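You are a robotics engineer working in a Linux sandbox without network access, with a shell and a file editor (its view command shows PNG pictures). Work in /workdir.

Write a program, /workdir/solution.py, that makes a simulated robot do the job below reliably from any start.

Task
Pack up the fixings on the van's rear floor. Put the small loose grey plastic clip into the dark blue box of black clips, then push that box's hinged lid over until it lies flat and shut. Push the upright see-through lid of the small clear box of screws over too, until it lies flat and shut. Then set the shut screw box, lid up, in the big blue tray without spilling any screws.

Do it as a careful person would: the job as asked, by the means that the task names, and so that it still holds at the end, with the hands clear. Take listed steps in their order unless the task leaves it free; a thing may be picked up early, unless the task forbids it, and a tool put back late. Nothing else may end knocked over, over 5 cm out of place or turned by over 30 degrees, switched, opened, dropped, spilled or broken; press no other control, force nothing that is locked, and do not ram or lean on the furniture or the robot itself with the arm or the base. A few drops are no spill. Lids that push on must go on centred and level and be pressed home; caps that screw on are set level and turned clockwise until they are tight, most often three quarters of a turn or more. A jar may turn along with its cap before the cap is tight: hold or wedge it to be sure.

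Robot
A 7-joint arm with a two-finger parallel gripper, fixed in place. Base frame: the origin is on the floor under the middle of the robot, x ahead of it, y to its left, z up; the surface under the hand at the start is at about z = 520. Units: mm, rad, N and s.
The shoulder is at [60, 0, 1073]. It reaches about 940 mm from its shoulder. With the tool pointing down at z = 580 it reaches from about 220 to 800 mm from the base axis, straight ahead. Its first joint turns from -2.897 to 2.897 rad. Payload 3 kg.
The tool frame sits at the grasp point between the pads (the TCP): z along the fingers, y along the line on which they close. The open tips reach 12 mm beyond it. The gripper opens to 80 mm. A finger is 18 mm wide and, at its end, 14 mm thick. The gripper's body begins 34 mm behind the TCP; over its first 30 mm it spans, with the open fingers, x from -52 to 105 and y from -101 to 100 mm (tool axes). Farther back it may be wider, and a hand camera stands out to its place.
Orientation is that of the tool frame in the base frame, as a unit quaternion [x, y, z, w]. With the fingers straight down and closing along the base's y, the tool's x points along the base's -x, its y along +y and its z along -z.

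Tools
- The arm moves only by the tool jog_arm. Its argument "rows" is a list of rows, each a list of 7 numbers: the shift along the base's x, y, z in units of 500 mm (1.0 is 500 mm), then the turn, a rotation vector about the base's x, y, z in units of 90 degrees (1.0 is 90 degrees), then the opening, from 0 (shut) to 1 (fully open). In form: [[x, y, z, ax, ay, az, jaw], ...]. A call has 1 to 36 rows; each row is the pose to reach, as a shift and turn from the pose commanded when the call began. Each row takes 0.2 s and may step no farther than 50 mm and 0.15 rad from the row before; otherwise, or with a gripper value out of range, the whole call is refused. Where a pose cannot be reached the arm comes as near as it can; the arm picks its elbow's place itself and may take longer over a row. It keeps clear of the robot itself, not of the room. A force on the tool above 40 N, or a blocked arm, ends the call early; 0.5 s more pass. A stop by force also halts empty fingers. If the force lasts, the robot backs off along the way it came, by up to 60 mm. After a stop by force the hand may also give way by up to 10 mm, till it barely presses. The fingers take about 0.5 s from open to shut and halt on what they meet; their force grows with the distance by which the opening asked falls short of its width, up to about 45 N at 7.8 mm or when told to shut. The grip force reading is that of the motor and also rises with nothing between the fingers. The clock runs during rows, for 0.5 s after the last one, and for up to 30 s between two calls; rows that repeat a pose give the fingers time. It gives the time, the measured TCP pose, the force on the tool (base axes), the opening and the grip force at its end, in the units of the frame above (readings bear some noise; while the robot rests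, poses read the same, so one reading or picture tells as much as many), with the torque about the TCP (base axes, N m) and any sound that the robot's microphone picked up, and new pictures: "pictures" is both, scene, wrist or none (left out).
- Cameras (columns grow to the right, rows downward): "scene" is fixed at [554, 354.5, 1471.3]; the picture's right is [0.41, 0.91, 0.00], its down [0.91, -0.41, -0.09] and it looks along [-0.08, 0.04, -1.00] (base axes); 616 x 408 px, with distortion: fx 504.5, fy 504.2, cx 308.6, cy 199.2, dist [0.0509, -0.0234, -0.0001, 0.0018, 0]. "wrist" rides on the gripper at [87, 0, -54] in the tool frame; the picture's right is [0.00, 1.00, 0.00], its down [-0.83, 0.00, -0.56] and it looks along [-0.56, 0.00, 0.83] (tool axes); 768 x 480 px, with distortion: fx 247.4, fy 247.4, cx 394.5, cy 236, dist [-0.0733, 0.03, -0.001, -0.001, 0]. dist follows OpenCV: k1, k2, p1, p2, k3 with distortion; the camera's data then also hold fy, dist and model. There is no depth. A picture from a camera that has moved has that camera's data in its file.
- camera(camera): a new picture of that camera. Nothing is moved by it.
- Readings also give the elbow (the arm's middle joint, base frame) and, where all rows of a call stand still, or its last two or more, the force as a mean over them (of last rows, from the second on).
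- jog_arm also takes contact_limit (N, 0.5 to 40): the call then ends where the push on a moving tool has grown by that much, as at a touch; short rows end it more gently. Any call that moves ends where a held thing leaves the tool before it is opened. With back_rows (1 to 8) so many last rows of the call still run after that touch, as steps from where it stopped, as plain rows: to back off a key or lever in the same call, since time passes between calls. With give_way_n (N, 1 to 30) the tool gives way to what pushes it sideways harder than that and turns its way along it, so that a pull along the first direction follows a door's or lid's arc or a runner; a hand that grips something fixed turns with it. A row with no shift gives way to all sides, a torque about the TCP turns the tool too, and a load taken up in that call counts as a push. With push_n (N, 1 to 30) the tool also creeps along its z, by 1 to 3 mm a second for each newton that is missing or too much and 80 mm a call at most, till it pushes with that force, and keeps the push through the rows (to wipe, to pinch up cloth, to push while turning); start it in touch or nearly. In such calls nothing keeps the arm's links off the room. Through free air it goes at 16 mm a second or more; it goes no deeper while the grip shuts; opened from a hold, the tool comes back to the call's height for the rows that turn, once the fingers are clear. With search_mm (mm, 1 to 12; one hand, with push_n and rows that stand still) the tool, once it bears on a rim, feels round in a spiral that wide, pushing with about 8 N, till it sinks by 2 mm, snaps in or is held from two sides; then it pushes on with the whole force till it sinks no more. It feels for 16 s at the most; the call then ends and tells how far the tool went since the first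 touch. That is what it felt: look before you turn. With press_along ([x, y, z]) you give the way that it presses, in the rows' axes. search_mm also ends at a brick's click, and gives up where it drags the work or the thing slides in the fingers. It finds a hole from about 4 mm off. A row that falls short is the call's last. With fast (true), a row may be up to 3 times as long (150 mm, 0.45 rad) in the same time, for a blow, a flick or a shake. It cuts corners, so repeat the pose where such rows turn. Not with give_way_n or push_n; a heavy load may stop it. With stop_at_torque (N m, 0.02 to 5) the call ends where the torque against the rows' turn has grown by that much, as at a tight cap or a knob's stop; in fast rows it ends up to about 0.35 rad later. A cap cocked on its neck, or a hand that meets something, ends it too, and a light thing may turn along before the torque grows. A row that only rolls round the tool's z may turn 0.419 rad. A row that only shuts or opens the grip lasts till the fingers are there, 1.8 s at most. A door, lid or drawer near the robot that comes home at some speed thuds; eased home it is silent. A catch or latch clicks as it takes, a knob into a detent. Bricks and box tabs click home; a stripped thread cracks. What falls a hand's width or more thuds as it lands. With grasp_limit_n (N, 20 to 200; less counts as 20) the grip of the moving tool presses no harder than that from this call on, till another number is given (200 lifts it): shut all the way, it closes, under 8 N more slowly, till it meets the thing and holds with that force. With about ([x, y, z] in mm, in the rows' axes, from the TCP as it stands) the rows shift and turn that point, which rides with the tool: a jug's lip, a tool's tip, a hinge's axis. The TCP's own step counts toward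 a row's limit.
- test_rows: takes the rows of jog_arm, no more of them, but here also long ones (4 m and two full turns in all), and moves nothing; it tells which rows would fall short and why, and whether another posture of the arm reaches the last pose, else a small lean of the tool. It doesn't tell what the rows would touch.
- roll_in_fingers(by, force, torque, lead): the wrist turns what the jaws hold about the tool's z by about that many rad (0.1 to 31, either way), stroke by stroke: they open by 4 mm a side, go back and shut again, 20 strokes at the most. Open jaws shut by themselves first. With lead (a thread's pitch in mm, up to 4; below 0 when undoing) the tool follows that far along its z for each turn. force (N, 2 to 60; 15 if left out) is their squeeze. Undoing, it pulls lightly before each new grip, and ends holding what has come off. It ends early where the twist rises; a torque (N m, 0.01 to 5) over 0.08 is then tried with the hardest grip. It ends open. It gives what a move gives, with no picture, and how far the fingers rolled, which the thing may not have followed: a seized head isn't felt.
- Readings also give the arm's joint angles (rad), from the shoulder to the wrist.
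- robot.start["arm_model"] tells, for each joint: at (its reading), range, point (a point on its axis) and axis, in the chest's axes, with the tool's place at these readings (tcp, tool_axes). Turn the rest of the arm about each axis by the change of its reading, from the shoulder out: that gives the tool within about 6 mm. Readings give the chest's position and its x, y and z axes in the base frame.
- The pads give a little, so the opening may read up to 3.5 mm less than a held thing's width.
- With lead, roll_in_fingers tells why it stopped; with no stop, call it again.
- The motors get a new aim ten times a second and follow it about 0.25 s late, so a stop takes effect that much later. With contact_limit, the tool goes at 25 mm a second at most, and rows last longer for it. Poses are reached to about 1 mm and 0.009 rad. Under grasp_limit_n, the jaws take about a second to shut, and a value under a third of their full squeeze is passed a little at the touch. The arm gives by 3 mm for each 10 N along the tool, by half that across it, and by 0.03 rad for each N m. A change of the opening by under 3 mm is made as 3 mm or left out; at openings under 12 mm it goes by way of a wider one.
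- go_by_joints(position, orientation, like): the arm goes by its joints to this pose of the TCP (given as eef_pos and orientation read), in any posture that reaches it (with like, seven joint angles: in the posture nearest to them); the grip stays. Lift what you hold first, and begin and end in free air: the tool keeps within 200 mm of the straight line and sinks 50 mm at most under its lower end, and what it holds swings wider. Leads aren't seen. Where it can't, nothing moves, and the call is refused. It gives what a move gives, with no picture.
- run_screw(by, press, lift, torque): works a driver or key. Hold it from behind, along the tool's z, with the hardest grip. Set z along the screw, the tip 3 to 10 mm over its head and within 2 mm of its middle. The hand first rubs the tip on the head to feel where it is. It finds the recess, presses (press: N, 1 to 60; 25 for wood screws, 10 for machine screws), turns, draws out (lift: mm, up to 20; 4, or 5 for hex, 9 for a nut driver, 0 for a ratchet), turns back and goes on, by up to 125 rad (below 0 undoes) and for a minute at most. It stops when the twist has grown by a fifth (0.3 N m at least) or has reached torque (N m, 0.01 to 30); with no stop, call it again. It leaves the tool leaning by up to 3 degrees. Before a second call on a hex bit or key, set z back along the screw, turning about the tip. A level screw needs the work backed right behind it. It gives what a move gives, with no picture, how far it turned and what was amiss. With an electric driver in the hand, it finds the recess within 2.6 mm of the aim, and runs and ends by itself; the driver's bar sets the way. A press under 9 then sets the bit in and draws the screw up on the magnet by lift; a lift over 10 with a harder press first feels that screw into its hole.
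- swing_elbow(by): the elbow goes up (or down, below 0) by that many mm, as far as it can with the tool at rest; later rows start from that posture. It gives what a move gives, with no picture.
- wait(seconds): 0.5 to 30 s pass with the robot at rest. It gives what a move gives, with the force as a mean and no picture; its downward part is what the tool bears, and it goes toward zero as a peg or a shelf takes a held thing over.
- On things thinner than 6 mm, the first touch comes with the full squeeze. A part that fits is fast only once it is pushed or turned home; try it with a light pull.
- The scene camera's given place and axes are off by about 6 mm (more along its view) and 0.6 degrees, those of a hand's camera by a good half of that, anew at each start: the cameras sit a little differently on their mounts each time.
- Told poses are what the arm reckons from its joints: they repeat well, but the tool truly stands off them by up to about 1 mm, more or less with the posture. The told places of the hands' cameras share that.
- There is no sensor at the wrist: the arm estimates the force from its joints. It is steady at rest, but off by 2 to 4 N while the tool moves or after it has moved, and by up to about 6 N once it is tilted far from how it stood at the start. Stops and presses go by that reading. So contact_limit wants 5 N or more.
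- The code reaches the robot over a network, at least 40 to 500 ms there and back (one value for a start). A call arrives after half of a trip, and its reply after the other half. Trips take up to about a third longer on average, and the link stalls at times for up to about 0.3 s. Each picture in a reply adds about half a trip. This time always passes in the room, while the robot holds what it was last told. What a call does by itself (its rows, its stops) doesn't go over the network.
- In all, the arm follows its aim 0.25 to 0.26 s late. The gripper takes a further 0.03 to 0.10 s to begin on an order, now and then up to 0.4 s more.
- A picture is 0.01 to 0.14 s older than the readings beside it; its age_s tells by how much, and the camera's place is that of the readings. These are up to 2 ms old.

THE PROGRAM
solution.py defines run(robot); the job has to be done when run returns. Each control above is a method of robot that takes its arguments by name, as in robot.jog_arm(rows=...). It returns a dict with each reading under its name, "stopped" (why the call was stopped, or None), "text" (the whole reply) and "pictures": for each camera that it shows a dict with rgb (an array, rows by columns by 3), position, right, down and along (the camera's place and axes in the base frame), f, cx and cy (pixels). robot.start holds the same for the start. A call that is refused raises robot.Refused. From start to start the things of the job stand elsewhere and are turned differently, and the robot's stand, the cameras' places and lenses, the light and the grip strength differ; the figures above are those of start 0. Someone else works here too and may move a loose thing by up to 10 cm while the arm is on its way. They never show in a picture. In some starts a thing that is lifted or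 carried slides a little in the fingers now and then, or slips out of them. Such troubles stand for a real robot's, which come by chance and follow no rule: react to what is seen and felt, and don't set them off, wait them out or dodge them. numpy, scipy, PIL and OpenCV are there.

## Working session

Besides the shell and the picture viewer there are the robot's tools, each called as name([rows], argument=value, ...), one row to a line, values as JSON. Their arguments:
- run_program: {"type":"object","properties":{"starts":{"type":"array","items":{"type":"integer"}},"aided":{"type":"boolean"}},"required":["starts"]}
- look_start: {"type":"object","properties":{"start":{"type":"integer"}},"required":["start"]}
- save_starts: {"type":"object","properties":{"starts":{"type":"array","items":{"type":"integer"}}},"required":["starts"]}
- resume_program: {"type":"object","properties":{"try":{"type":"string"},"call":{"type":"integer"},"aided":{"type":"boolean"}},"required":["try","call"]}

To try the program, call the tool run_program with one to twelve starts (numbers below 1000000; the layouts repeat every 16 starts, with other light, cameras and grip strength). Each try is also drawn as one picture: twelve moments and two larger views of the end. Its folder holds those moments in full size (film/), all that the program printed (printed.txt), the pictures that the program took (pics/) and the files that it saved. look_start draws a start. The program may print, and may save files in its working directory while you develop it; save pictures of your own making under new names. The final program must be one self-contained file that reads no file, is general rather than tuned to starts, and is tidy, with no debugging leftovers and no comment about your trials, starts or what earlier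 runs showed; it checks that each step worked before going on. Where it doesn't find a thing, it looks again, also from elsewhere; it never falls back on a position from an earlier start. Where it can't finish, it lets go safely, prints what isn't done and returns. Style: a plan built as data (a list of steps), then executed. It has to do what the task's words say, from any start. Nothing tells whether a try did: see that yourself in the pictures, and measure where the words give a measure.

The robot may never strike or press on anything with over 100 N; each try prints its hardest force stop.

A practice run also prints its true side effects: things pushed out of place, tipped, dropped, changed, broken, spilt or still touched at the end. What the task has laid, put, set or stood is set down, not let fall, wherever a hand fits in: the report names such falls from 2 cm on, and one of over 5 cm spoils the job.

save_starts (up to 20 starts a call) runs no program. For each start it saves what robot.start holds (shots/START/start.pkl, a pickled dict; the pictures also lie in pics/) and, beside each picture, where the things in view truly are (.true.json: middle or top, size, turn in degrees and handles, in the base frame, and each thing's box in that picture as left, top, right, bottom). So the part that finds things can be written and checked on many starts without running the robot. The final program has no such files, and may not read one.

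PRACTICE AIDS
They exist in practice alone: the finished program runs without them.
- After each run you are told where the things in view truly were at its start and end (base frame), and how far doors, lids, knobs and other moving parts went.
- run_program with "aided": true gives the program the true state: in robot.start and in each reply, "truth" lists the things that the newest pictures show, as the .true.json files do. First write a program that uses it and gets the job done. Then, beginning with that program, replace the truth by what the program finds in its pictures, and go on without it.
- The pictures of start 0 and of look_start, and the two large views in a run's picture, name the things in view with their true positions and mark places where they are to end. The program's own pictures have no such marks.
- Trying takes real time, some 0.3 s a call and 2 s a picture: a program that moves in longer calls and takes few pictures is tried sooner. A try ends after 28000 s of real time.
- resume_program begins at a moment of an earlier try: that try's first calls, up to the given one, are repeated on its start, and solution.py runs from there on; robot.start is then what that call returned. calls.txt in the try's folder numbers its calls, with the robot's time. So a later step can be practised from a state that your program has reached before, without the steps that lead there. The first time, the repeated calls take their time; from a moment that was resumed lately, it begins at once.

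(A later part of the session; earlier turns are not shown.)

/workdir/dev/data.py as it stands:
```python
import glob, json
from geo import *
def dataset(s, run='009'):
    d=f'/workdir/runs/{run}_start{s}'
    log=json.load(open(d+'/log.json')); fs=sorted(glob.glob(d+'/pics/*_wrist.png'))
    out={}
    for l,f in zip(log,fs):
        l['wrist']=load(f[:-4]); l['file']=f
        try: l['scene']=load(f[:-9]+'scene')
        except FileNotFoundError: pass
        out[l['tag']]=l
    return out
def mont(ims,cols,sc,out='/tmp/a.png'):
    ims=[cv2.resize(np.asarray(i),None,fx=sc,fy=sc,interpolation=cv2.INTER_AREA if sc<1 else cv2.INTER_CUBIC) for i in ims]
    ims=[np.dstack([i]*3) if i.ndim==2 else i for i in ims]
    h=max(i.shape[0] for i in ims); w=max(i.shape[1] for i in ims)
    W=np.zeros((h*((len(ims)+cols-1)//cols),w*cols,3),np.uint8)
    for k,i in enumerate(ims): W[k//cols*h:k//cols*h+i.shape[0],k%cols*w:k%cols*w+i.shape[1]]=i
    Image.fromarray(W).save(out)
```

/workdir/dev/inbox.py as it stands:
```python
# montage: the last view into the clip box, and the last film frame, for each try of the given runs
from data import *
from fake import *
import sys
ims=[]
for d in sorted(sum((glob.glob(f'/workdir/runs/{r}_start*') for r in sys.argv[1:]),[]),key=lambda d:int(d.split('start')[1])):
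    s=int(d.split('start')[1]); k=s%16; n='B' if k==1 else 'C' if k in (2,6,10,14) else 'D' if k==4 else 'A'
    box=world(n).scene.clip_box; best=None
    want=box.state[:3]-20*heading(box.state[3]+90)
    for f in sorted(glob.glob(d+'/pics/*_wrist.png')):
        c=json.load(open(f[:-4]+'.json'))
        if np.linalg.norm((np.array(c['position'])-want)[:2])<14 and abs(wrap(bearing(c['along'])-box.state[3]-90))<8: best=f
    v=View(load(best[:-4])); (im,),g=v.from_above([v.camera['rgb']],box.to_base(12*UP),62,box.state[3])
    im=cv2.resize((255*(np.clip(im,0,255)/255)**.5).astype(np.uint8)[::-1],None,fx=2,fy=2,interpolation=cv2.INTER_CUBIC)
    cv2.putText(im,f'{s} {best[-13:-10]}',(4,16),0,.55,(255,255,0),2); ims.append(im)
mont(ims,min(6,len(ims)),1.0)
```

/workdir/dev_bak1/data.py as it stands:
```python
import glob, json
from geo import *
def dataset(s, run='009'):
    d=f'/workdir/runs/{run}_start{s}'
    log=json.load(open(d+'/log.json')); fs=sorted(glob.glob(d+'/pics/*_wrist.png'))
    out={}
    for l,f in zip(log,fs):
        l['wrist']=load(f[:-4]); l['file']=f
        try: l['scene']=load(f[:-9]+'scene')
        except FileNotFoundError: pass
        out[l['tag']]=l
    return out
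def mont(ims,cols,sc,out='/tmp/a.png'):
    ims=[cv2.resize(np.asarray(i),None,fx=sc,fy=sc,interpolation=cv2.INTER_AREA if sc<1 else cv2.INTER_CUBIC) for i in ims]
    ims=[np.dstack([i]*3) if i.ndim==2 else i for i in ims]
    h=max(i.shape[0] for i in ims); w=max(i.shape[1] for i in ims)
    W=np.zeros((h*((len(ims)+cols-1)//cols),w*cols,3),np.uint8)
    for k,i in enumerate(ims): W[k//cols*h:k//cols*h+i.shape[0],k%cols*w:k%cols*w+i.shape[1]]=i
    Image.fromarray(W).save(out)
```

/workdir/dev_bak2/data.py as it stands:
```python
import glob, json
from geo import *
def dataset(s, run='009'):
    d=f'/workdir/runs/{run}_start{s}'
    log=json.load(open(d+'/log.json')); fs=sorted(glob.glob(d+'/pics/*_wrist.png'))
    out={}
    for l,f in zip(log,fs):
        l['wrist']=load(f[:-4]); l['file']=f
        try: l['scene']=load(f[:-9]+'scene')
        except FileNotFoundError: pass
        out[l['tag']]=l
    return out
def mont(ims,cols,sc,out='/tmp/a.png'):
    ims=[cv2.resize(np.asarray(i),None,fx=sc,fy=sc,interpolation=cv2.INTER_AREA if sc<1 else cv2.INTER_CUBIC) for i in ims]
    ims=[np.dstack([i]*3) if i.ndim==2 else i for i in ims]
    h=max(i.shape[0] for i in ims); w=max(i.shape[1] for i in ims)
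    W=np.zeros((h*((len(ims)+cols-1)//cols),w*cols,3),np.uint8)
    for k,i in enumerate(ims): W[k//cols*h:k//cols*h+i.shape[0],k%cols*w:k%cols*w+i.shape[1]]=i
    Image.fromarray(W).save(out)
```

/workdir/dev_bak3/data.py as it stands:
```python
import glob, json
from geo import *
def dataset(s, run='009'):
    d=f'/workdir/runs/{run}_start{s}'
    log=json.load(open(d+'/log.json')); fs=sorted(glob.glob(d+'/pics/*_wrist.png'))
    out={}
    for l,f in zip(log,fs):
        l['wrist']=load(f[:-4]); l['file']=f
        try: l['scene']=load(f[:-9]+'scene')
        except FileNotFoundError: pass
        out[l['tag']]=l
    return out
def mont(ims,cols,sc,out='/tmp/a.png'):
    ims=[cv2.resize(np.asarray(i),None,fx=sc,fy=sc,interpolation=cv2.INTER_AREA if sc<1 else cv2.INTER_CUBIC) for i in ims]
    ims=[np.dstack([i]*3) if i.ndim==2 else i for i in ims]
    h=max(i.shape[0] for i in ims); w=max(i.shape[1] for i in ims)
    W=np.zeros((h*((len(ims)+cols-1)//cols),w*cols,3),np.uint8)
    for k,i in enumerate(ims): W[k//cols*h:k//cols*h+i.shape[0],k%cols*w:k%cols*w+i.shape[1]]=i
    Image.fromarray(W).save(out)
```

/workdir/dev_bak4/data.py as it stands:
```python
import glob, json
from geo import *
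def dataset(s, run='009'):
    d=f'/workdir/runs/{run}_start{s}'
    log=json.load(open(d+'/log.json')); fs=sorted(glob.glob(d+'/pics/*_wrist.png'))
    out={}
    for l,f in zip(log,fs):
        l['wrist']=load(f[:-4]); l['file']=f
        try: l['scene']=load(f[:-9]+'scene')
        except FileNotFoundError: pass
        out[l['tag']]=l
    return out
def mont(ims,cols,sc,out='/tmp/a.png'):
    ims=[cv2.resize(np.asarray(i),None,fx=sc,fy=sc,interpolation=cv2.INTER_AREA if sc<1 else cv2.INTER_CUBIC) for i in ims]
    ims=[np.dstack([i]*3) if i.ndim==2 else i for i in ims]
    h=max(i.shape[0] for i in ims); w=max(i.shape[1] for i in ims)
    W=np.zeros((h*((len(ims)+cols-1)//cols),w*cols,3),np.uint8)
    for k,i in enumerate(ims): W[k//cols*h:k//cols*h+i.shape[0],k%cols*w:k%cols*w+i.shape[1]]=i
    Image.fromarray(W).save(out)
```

View /tmp/a.png

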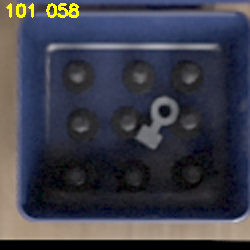

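run_program(starts=[113,114,115,116,118,119,120,121,122])

```text
start 113: the program ran to its end; ended at 203 s after 123 calls; force stops 1, the hardest at 40 N; side effects: none; picture: runs/033_start113/film.png
truly, at the start (base frame, mm): curtain clip middle [773.0, 0.0, 523.0], turned -90.0 degrees; clip box middle [720.0, -120.0, 543.0], turned -90.0 degrees; clip box lid middle [784.0, -120.0, 612.0], turned to 110.0 degrees (shut 0.0, open 110.0); screw box lid middle [822.0, 161.0, 585.0], turned to 90.0 degrees (shut 0.0, open 150.0); screw box middle [803.0, 132.0, 535.0], turned -33.0 degrees; bonded parts tray top [610.0, 140.0, 523.0], turned -90.0 degrees; trim clip middle [693.0, -120.0, 534.0], turned -90.0 degrees; trim clip middle [694.0, -92.0, 534.0], turned -90.0 degrees; trim clip middle [695.0, -148.0, 534.0], turned -90.0 degrees; insulating tape middle [600.0, -260.0, 529.0], turned -90.0 degrees; trim clip middle [720.0, -117.0, 534.0], turned -90.0 degrees; trim clip middle [720.0, -94.0, 534.0], turned -90.0 degrees; trim clip middle [721.0, -146.0, 534.0], turned -90.0 degrees; trim clip middle [745.0, -123.0, 534.0], turned -90.0 degrees; trim clip middle [745.0, -91.0, 534.0], turned -90.0 degrees; trim clip middle [744.0, -147.0, 534.0], turned -90.0 degrees
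truly, at the end (base frame, mm): clip box middle [720.0, -120.0, 543.0], turned -90.0 degrees; clip box lid middle [718.0, -120.0, 568.0], turned to -0.0 degrees (shut 0.0, open 110.0); screw box lid middle [611.0, 141.0, 556.0], turned to -0.0 degrees (shut 0.0, open 150.0); screw box middle [611.0, 141.0, 539.0], turned -34.0 degrees; bonded parts tray top [610.0, 140.0, 523.0], turned -90.0 degrees; screw middle [596.0, 141.0, 549.0], turned -38.0 degrees; screw middle [610.0, 163.0, 549.0], turned -29.0 degrees; screw middle [589.0, 131.0, 549.0], turned 152.0 degrees; screw middle [630.0, 150.0, 549.0], turned 140.0 degrees; screw middle [609.0, 118.0, 549.0], turned 150.0 degrees; screw middle [575.0, 155.0, 549.0], turned 141.0 degrees; screw middle [637.0, 115.0, 549.0], turned 148.0 degrees; screw middle [569.0, 144.0, 549.0], turned 151.0 degrees; screw middle [590.0, 177.0, 549.0], turned -37.0 degrees; screw middle [630.0, 105.0, 549.0], turned -35.0 degrees; screw middle [651.0, 137.0, 549.0], turned 147.0 degrees
truly, parts that move: clip box lid turns from 0 (shut) to 110 (open) degrees: 110 at the start, -0 to 110 on the way, -0 at the end; screw box lid turns from 0 (shut) to 150 (open) degrees: 90 at the start, -0 to 90 on the way, -0 at the end
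Done: find the tray and the boxes
Done: put the clip into the clip box
Done: shut the clip box's lid
Done: shut the screw box's lid
Done: set the screw box in the tray
Done: take the hand away

start 114: the program ran to its end; ended at 203 s after 118 calls; force stops 1, the hardest at 40 N; side effects: none; picture: runs/033_start114/film.png
truly, at the start (base frame, mm): curtain clip middle [653.0, 441.0, 523.0], turned -45.0 degrees; clip box middle [700.0, 318.0, 543.0], turned -45.0 degrees; clip box lid middle [745.0, 363.0, 612.0], turned to 110.0 degrees (shut 0.0, open 110.0); screw box lid middle [573.0, 589.0, 585.0], turned to 90.0 degrees (shut 0.0, open 150.0); screw box middle [581.0, 555.0, 535.0], turned 12.0 degrees; bonded parts tray top [438.0, 424.0, 523.0], turned -45.0 degrees; bonded parts tray middle [438.0, 424.0, 535.0], turned -45.0 degrees
truly, at the end (base frame, mm): clip box middle [701.0, 319.0, 543.0], turned -45.0 degrees; clip box lid middle [700.0, 317.0, 568.0], turned to -0.0 degrees (shut 0.0, open 110.0); screw box lid middle [437.0, 426.0, 556.0], turned to -0.0 degrees (shut 0.0, open 150.0); screw box middle [437.0, 426.0, 539.0], turned 12.0 degrees; bonded parts tray top [438.0, 424.0, 523.0], turned -45.0 degrees; screw middle [429.0, 406.0, 549.0], turned -164.0 degrees; screw middle [453.0, 411.0, 549.0], turned -166.0 degrees; screw middle [421.0, 443.0, 549.0], turned 17.0 degrees; screw middle [445.0, 448.0, 549.0], turned -177.0 degrees; screw middle [405.0, 401.0, 549.0], turned -164.0 degrees; screw middle [476.0, 416.0, 549.0], turned 10.0 degrees; screw middle [397.0, 438.0, 549.0], turned 8.0 degrees; screw middle [468.0, 454.0, 549.0], turned -168.0 degrees; screw middle [467.0, 419.0, 543.0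], turned 97.0 degrees; screw middle [477.0, 421.0, 543.0], turned -77.0 degrees; screw middle [421.0, 443.0, 537.0], turned -166.0 degrees
truly, parts that move: clip box lid turns from 0 (shut) to 110 (open) degrees: 110 at the start, -0 to 110 on the way, -0 at the end; screw box lid turns from 0 (shut) to 150 (open) degrees: 90 at the start, -0 to 90 on the way, -0 at the end
Done: find the tray and the boxes
Done: put the clip into the clip box
Done: shut the clip box's lid
Done: shut the screw box's lid
Done: set the screw box in the tray
Done: take the hand away

start 115: the program ran to its end; ended at 205 s after 124 calls; force stops 0; side effects: none; picture: runs/033_start115/film.png
truly, at the start (base frame, mm): curtain clip middle [617.0, 476.0, 523.0], turned -45.0 degrees; clip box middle [665.0, 354.0, 543.0], turned -45.0 degrees; clip box lid middle [709.0, 399.0, 612.0], turned to 110.0 degrees (shut 0.0, open 110.0); screw box lid middle [538.0, 625.0, 585.0], turned to 90.0 degrees (shut 0.0, open 150.0); screw box middle [545.0, 591.0, 535.0], turned 12.0 degrees; bonded parts tray top [403.0, 460.0, 523.0], turned -45.0 degrees; trim clip middle [626.0, 355.0, 534.0], turned -45.0 degrees; trim clip middle [646.0, 335.0, 534.0], turned -45.0 degrees; insulating tape middle [679.0, 170.0, 529.0], turned -45.0 degrees; trim clip middle [667.0, 317.0, 534.0], turned -45.0 degrees; trim clip middle [646.0, 372.0, 534.0], turned -45.0 degrees; trim clip middle [663.0, 356.0, 534.0], turned -45.0 degrees; trim clip middle [684.0, 336.0, 534.0], turned -45.0 degrees; trim clip middle [662.0, 391.0, 534.0], turned -45.0 degrees; trim clip middle [684.0, 369.0, 534.0], turned -45.0 degrees; trim clip middle [701.0, 352.0, 534.0], turned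 -45.0 degrees
truly, at the end (base frame, mm): clip box middle [665.0, 354.0, 543.0], turned -45.0 degrees; clip box lid middle [664.0, 353.0, 568.0], turned to -0.0 degrees (shut 0.0, open 110.0); screw box lid middle [403.0, 459.0, 556.0], turned to -0.0 degrees (shut 0.0, open 150.0); screw box middle [403.0, 459.0, 539.0], turned 12.0 degrees; bonded parts tray top [403.0, 460.0, 523.0], turned -45.0 degrees; screw middle [418.0, 444.0, 549.0], turned -165.0 degrees; screw middle [394.0, 439.0, 549.0], turned -164.0 degrees; screw middle [386.0, 476.0, 549.0], turned 18.0 degrees; screw middle [410.0, 482.0, 549.0], turned -174.0 degrees; screw middle [439.0, 461.0, 549.0], turned -166.0 degrees; screw middle [371.0, 434.0, 549.0], turned -172.0 degrees; screw middle [442.0, 449.0, 549.0], turned 11.0 degrees; screw middle [433.0, 487.0, 549.0], turned -168.0 degrees; screw middle [362.0, 472.0, 549.0], turned 7.0 degrees; screw middle [410.0, 447.0, 543.0], turned -74.0 degrees; screw middle [421.0, 450.0, 543.0], turned 109.0 degrees
truly, parts that move: clip box lid turns from 0 (shut) to 110 (open) degrees: 110 at the start, -0 to 110 on the way, -0 at the end; screw box lid turns from 0 (shut) to 150 (open) degrees: 90 at the start, -0 to 90 on the way, -0 at the end
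Done: find the tray and the boxes
Done: put the clip into the clip box
Done: shut the clip box's lid
Done: shut the screw box's lid
Done: set the screw box in the tray
Done: take the hand away

start 116: the program ran to its end; ended at 224 s after 152 calls; force stops 0; side effects: none; picture: runs/033_start116/film.png
truly, at the start (base frame, mm): curtain clip middle [688.0, 405.0, 523.0], turned -45.0 degrees; clip box middle [735.0, 283.0, 543.0], turned -45.0 degrees; clip box lid middle [780.0, 328.0, 612.0], turned to 110.0 degrees (shut 0.0, open 110.0); screw box lid middle [609.0, 554.0, 585.0], turned to 90.0 degrees (shut 0.0, open 150.0); screw box middle [616.0, 520.0, 535.0], turned 12.0 degrees; bonded parts tray top [474.0, 389.0, 523.0], turned -45.0 degrees
truly, at the end (base frame, mm): clip box middle [737.0, 283.0, 543.0], turned -45.0 degrees; clip box lid middle [735.0, 282.0, 568.0], turned to -0.0 degrees (shut 0.0, open 110.0); screw box lid middle [473.0, 390.0, 556.0], turned to -0.0 degrees (shut 0.0, open 150.0); screw box middle [473.0, 390.0, 539.0], turned 10.0 degrees; bonded parts tray top [474.0, 389.0, 523.0], turned -45.0 degrees; screw middle [486.0, 379.0, 549.0], turned -169.0 degrees; screw middle [464.0, 376.0, 549.0], turned 6.0 degrees; screw middle [466.0, 365.0, 549.0], turned -172.0 degrees; screw middle [488.0, 367.0, 549.0], turned -169.0 degrees; screw middle [508.0, 384.0, 549.0], turned -170.0 degrees; screw middle [442.0, 370.0, 549.0], turned -170.0 degrees; screw middle [510.0, 372.0, 549.0], turned 13.0 degrees; screw middle [443.0, 362.0, 549.0], turned -162.0 degrees; screw middle [483.0, 376.0, 543.0], turned -74.0 degrees; screw middle [461.0, 371.0, 543.0], turned -86.0 degrees; screw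 middle [450.0, 368.0, 543.0], turned 103.0 degrees
truly, parts that move: clip box lid turns from 0 (shut) to 110 (open) degrees: 110 at the start, -0 to 110 on the way, -0 at the end; screw box lid turns from 0 (shut) to 150 (open) degrees: 90 at the start, -0 to 90 on the way, -0 at the end
Done: find the tray and the boxes
Done: put the clip into the clip box
Done: shut the clip box's lid
Done: shut the screw box's lid
Setback at "set the screw box in the tray": the arm was stopped (stopped in row 6: the held thing left the tool; the commanded pose is now the measured one)
Done: set the screw box in the tray
Done: take the hand away

start 118: the program ran to its end; ended at 281 s after 156 calls; force stops 1, the hardest at 40 N; side effects: flange tray was pushed out of place; picture: runs/033_start118/film.png
truly, at the start (base frame, mm): curtain clip middle [653.0, 441.0, 523.0], turned -45.0 degrees; clip box middle [700.0, 318.0, 543.0], turned -45.0 degrees; clip box lid middle [745.0, 363.0, 612.0], turned to 110.0 degrees (shut 0.0, open 110.0); screw box lid middle [573.0, 589.0, 585.0], turned to 90.0 degrees (shut 0.0, open 150.0); screw box middle [581.0, 555.0, 535.0], turned 12.0 degrees; bonded parts tray top [438.0, 424.0, 523.0], turned -45.0 degrees; bonded parts tray middle [438.0, 424.0, 535.0], turned -45.0 degrees; screw middle [549.0, 528.0, 545.0], turned -164.0 degrees; screw middle [546.0, 541.0, 545.0], turned -174.0 degrees; screw middle [543.0, 554.0, 545.0], turned -174.0 degrees; screw middle [541.0, 567.0, 545.0], turned 8.0 degrees; screw middle [540.0, 561.0, 539.0], turned -78.0 degrees; screw middle [573.0, 533.0, 545.0], turned -163.0 degrees; screw middle [567.0, 538.0, 539.0], turned -81.0 degrees; screw middle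 [570.0, 546.0, 545.0], turned 7.0 degrees; screw middle [567.0, 559.0, 545.0], turned 12.0 degrees
truly, at the end (base frame, mm): clip box middle [700.0, 318.0, 543.0], turned -45.0 degrees; clip box lid middle [699.0, 317.0, 568.0], turned to -0.0 degrees (shut 0.0, open 110.0); screw box lid middle [371.0, 369.0, 556.0], turned to -0.0 degrees (shut 0.0, open 150.0); screw box middle [371.0, 369.0, 539.0], turned 10.0 degrees; bonded parts tray top [373.0, 371.0, 523.0], turned -48.0 degrees; screw middle [365.0, 360.0, 549.0], turned 11.0 degrees; screw middle [387.0, 363.0, 549.0], turned -170.0 degrees; screw middle [362.0, 384.0, 549.0], turned 9.0 degrees; screw middle [368.0, 346.0, 549.0], turned -166.0 degrees; screw middle [389.0, 353.0, 549.0], turned -168.0 degrees; screw middle [384.0, 387.0, 549.0], turned -170.0 degrees; screw middle [340.0, 383.0, 549.0], turned 9.0 degrees; screw middle [411.0, 357.0, 549.0], turned 11.0 degrees; screw middle [405.0, 394.0, 549.0], turned -170.0 degrees; screw middle [387.0, 356.0, 543.0], turned 101.0 degrees; screw middle [409.0, 361.0, 543.0], turned 96.0 degrees
truly, parts that move: clip box lid turns from 0 (shut) to 110 (open) degrees: 110 at the start, -0 to 110 on the way, -0 at the end; screw box lid turns from 0 (shut) to 150 (open) degrees: 90 at the start, -0 to 90 on the way, -0 at the end
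Done: find the tray and the boxes
Done: put the clip into the clip box
Done: shut the clip box's lid
Done: shut the screw box's lid
Setback at "set the screw box in the tray": the screw box met something on its way down
Done: set the screw box in the tray
Done: take the hand away

start 119: the program ran to its end; ended at 178 s after 117 calls; force stops 0; side effects: none; picture: runs/033_start119/film.png
truly, at the start (base frame, mm): curtain clip middle [617.0, 476.0, 523.0], turned -45.0 degrees; clip box middle [665.0, 354.0, 543.0], turned -45.0 degrees; clip box lid middle [710.0, 399.0, 612.0], turned to 110.0 degrees (shut 0.0, open 110.0); screw box lid middle [538.0, 624.0, 585.0], turned to 90.0 degrees (shut 0.0, open 150.0); screw box middle [545.0, 590.0, 535.0], turned 12.0 degrees; bonded parts tray top [403.0, 460.0, 523.0], turned -45.0 degrees; insulating tape middle [679.0, 170.0, 529.0], turned -45.0 degrees
truly, at the end (base frame, mm): clip box middle [665.0, 354.0, 543.0], turned -45.0 degrees; clip box lid middle [664.0, 353.0, 568.0], turned to -0.0 degrees (shut 0.0, open 110.0); screw box lid middle [411.0, 463.0, 556.0], turned to -0.0 degrees (shut 0.0, open 150.0); screw box middle [411.0, 463.0, 539.0], turned 15.0 degrees; bonded parts tray top [403.0, 460.0, 523.0], turned -45.0 degrees; screw middle [408.0, 446.0, 549.0], turned -162.0 degrees; screw middle [430.0, 450.0, 549.0], turned -165.0 degrees; screw middle [421.0, 483.0, 549.0], turned -168.0 degrees; screw middle [387.0, 441.0, 549.0], turned -162.0 degrees; screw middle [449.0, 465.0, 549.0], turned -164.0 degrees; screw middle [377.0, 476.0, 549.0], turned 10.0 degrees; screw middle [452.0, 455.0, 549.0], turned 15.0 degrees; screw middle [443.0,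 488.0, 549.0], turned -165.0 degrees; screw middle [425.0, 452.0, 543.0], turned -71.0 degrees; screw middle [435.0, 455.0, 543.0], turned 113.0 degrees; bonded parts tray middle [403.0, 460.0, 535.0], turned -45.0 degrees
truly, parts that move: clip box lid turns from 0 (shut) to 110 (open) degrees: 110 at the start, -0 to 110 on the way, -0 at the end; screw box lid turns from 0 (shut) to 150 (open) degrees: 90 at the start, -0 to 90 on the way, -0 at the end
Done: find the tray and the boxes
Done: put the clip into the clip box
Done: shut the clip box's lid
Done: shut the screw box's lid
Done: set the screw box in the tray
Done: take the hand away

start 120: the program ran to its end; ended at 199 s after 119 calls; force stops 0; side effects: none; picture: runs/033_start120/film.png
truly, at the start (base frame, mm): curtain clip middle [617.0, 476.0, 523.0], turned -45.0 degrees; clip box middle [665.0, 354.0, 543.0], turned -45.0 degrees; clip box lid middle [709.0, 399.0, 612.0], turned to 110.0 degrees (shut 0.0, open 110.0); screw box lid middle [538.0, 625.0, 585.0], turned to 90.0 degrees (shut 0.0, open 150.0); screw box middle [545.0, 591.0, 535.0], turned 12.0 degrees; bonded parts tray top [403.0, 460.0, 523.0], turned -45.0 degrees; insulating tape middle [679.0, 170.0, 529.0], turned -45.0 degrees
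truly, at the end (base frame, mm): clip box middle [665.0, 354.0, 543.0], turned -45.0 degrees; clip box lid middle [664.0, 353.0, 568.0], turned to -0.0 degrees (shut 0.0, open 110.0); screw box lid middle [403.0, 460.0, 556.0], turned to -0.0 degrees (shut 0.0, open 150.0); screw box middle [403.0, 460.0, 539.0], turned 12.0 degrees; bonded parts tray top [403.0, 460.0, 523.0], turned -45.0 degrees; screw middle [395.0, 438.0, 549.0], turned -163.0 degrees; screw middle [419.0, 443.0, 549.0], turned -165.0 degrees; screw middle [387.0, 476.0, 549.0], turned 17.0 degrees; screw middle [411.0, 481.0, 549.0], turned -174.0 degrees; screw middle [368.0, 445.0, 549.0], turned -174.0 degrees; screw middle [440.0, 461.0, 549.0], turned -167.0 degrees; screw middle [371.0, 433.0, 549.0], turned -164.0 degrees; screw middle [363.0, 471.0, 549.0], turned 8.0 degrees; screw middle [443.0, 448.0, 549.0], turned 10.0 degrees; screw middle [435.0, 486.0, 549.0], turned -168.0 degrees; screw middle [411.0, 447.0, 543.0], turned -75.0 degrees
truly, parts that move: clip box lid turns from 0 (shut) to 110 (open) degrees: 110 at the start, -0 to 110 on the way, -0 at the end; screw box lid turns from 0 (shut) to 150 (open) degrees: 90 at the start, -0 to 90 on the way, -0 at the end
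Done: find the tray and the boxes
Done: put the clip into the clip box
Done: shut the clip box's lid
Done: shut the screw box's lid
Done: set the screw box in the tray
Done: take the hand away

start 121: the program ran to its end; ended at 185 s after 118 calls; force stops 0; side effects: none; picture: runs/033_start121/film.png
truly, at the start (base frame, mm): curtain clip middle [617.0, 476.0, 523.0], turned -45.0 degrees; clip box middle [665.0, 354.0, 543.0], turned -45.0 degrees; clip box lid middle [709.0, 399.0, 612.0], turned to 110.0 degrees (shut 0.0, open 110.0); screw box lid middle [538.0, 625.0, 585.0], turned to 90.0 degrees (shut 0.0, open 150.0); screw box middle [545.0, 591.0, 535.0], turned 12.0 degrees; bonded parts tray top [403.0, 460.0, 523.0], turned -45.0 degrees; bonded parts tray middle [403.0, 460.0, 535.0], turned -45.0 degrees; screw middle [513.0, 564.0, 545.0], turned -164.0 degrees; screw middle [510.0, 577.0, 545.0], turned -174.0 degrees; screw middle [510.0, 569.0, 539.0], turned -79.0 degrees; screw middle [508.0, 589.0, 545.0], turned -174.0 degrees; screw middle [505.0, 602.0, 545.0], turned 8.0 degrees; screw middle [504.0, 596.0, 539.0], turned -78.0 degrees; screw middle [537.0, 569.0, 545.0], turned -163.0 degrees; screw middle [532.0, 574.0, 539.0], turned -81.0 degrees; screw middle [515.0, 599.0, 539.0], turned 99.0 degrees
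truly, at the end (base frame, mm): clip box middle [665.0, 354.0, 543.0], turned -45.0 degrees; clip box lid middle [664.0, 353.0, 568.0], turned to -0.0 degrees (shut 0.0, open 110.0); screw box lid middle [402.0, 460.0, 556.0], turned to -0.0 degrees (shut 0.0, open 150.0); screw box middle [402.0, 460.0, 539.0], turned 12.0 degrees; bonded parts tray top [403.0, 460.0, 523.0], turned -45.0 degrees; screw middle [394.0, 439.0, 549.0], turned -163.0 degrees; screw middle [418.0, 444.0, 549.0], turned -165.0 degrees; screw middle [386.0, 477.0, 549.0], turned 17.0 degrees; screw middle [410.0, 482.0, 549.0], turned -174.0 degrees; screw middle [367.0, 446.0, 549.0], turned -174.0 degrees; screw middle [370.0, 433.0, 549.0], turned -164.0 degrees; screw middle [439.0, 461.0, 549.0], turned -167.0 degrees; screw middle [442.0, 449.0, 549.0], turned 10.0 degrees; screw middle [362.0, 471.0, 549.0], turned 8.0 degrees; screw middle [434.0, 487.0, 549.0], turned -168.0 degrees; screw middle [399.0, 445.0, 543.0], turned 103.0 degrees
truly, parts that move: clip box lid turns from 0 (shut) to 110 (open) degrees: 110 at the start, -0 to 110 on the way, -0 at the end; screw box lid turns from 0 (shut) to 150 (open) degrees: 90 at the start, -0 to 90 on the way, -0 at the end
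Done: find the tray and the boxes
Done: put the clip into the clip box
Done: shut the clip box's lid
Done: shut the screw box's lid
Done: set the screw box in the tray
Done: take the hand away

start 122: the program ran to its end; ended at 191 s after 120 calls; force stops 0; side effects: none; picture: runs/033_start122/film.png
truly, at the start (base frame, mm): curtain clip middle [653.0, 441.0, 523.0], turned -45.0 degrees; clip box middle [700.0, 318.0, 543.0], turned -45.0 degrees; clip box lid middle [745.0, 363.0, 612.0], turned to 110.0 degrees (shut 0.0, open 110.0); screw box lid middle [573.0, 589.0, 585.0], turned to 90.0 degrees (shut 0.0, open 150.0); screw box middle [580.0, 555.0, 535.0], turned 12.0 degrees; bonded parts tray top [438.0, 424.0, 523.0], turned -45.0 degrees; bonded parts tray middle [438.0, 424.0, 535.0], turned -45.0 degrees; screw middle [546.0, 541.0, 545.0], turned -174.0 degrees; screw middle [549.0, 529.0, 545.0], turned -164.0 degrees; screw middle [543.0, 554.0, 545.0], turned -174.0 degrees; screw middle [540.0, 567.0, 545.0], turned 8.0 degrees; screw middle [570.0, 546.0, 545.0], turned 7.0 degrees; screw middle [572.0, 534.0, 545.0], turned -163.0 degrees; screw middle [567.0, 559.0, 545.0], turned 12.0 degrees; screw middle [564.0, 572.0, 545.0], turned 17.0 degrees; screw middle [594.0, 552.0, 545.0], turned -172.0 degrees
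truly, at the end (base frame, mm): clip box middle [701.0, 319.0, 543.0], turned -45.0 degrees; clip box lid middle [700.0, 317.0, 568.0], turned to -0.0 degrees (shut 0.0, open 110.0); screw box lid middle [439.0, 423.0, 556.0], turned to -0.0 degrees (shut 0.0, open 150.0); screw box middle [439.0, 423.0, 539.0], turned 11.0 degrees; bonded parts tray top [438.0, 424.0, 523.0], turned -45.0 degrees; screw middle [431.0, 401.0, 549.0], turned -163.0 degrees; screw middle [455.0, 407.0, 549.0], turned -166.0 degrees; screw middle [423.0, 439.0, 549.0], turned 17.0 degrees; screw middle [447.0, 445.0, 549.0], turned -175.0 degrees; screw middle [404.0, 410.0, 549.0], turned -175.0 degrees; screw middle [476.0, 424.0, 549.0], turned -167.0 degrees; screw middle [407.0, 397.0, 549.0], turned -165.0 degrees; screw middle [479.0, 412.0, 549.0], turned 10.0 degrees; screw middle [399.0, 435.0, 549.0], turned 7.0 degrees; screw middle [471.0, 449.0, 549.0], turned -168.0 degrees; screw middle [436.0, 408.0, 543.0], turned 103.0 degrees
truly, parts that move: clip box lid turns from 0 (shut) to 110 (open) degrees: 110 at the start, -0 to 110 on the way, -0 at the end; screw box lid turns from 0 (shut) to 150 (open) degrees: 90 at the start, -0 to 90 on the way, -0 at the end
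Done: find the tray and the boxes
Done: put the clip into the clip box
Done: shut the clip box's lid
Done: shut the screw box's lid
Done: set the screw box in the tray
Done: take the hand away
```

```bash
cd /workdir/dev; rm -f /tmp/a.png; python inbox.py 033
```

```text
Traceback (most recent call last):
  File "/workdir/dev/inbox.py", line 13, in <module>
    v=View(load(best[:-4])); (im,),g=v.from_above([v.camera['rgb']],box.to_base(12*UP),62,box.state[3])
                ~~~~^^^^^
TypeError: 'NoneType' object is not subscriptable
```

View /tmp/a.png

```text
The path /tmp/a.png does not exist. Please provide a valid path.
```

```bash
cd /workdir/runs; ls 033_start118 033_start118/film; sed -n 85,125p 033_start118/calls.txt | tr '\n' ';'; ls 033_start118/pics/*.png | sed 's#.*/##' | tr '\n' ' '; cat 033_start118/pics/$(ls 033_start118/pics | grep json | tail -1)
```

```text
033_start118:
calls.txt
film
film.png
pics
printed.txt
solution.py

033_start118/film:
00_0s.png
01_14s.png
02_32s.png
03_55s.png
04_73s.png
05_92s.png
06_112s.png
07_132s.png
08_159s.png
09_205s.png
10_245s.png
11_281s.png
85 159.2 s jog_arm;86 159.5 s camera;87 163.1 s jog_arm;88 165.1 s jog_arm;89 165.5 s test_rows;90 165.9 s test_rows;91 170.2 s jog_arm;92 171.6 s jog_arm;93 172.7 s jog_arm;94 173.1 s test_rows;95 177.5 s jog_arm;96 179.0 s jog_arm;97 180.8 s jog_arm;98 183.8 s jog_arm;99 184.2 s test_rows;100 186.5 s jog_arm;101 186.9 s camera;102 187.7 s test_rows;103 191.6 s jog_arm;104 192.0 s camera;105 192.9 s test_rows;106 194.3 s jog_arm;107 194.8 s camera;108 195.7 s test_rows;109 198.1 s jog_arm;110 198.4 s camera;111 201.4 s jog_arm;112 204.8 s jog_arm;113 205.8 s jog_arm;114 206.9 s jog_arm;115 208.0 s jog_arm;116 209.1 s jog_arm;117 210.1 s jog_arm;118 211.6 s jog_arm;119 211.9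 s test_rows;120 214.3 s jog_arm;121 214.7 s camera;122 215.9 s test_rows;123 220.3 s jog_arm;124 220.8 s camera;125 224.3 s jog_arm;000_scene.png 000_wrist.png 001_scene.png 005_wrist.png 009_wrist.png 010_wrist.png 013_wrist.png 016_wrist.png 022_wrist.png 034_wrist.png 040_wrist.png 044_wrist.png 048_wrist.png 059_wrist.png 070_wrist.png 074_wrist.png 078_wrist.png 087_wrist.png 099_wrist.png 103_wrist.png 106_wrist.png 110_wrist.png 127_wrist.png 131_wrist.png 134_wrist.png 137_wrist.png 149_wrist.png 153_wrist.png 168_wrist.png 171_wrist.png 188_wrist.png {"position": [385.4, 281.2, 753.4], "right": [-0.9851, -0.1721, -0.0001], "down": [-0.1424, 0.8152, 0.5614], "along": [-0.0966, 0.553, -0.8276], "f": 247.4, "cx": 394.5, "cy": 236.0, "fy": 247.4, "dist": [-0.0733, 0.03, -0.001, -0.001, 0], "model": "radial", "age_s": 0.047}
```

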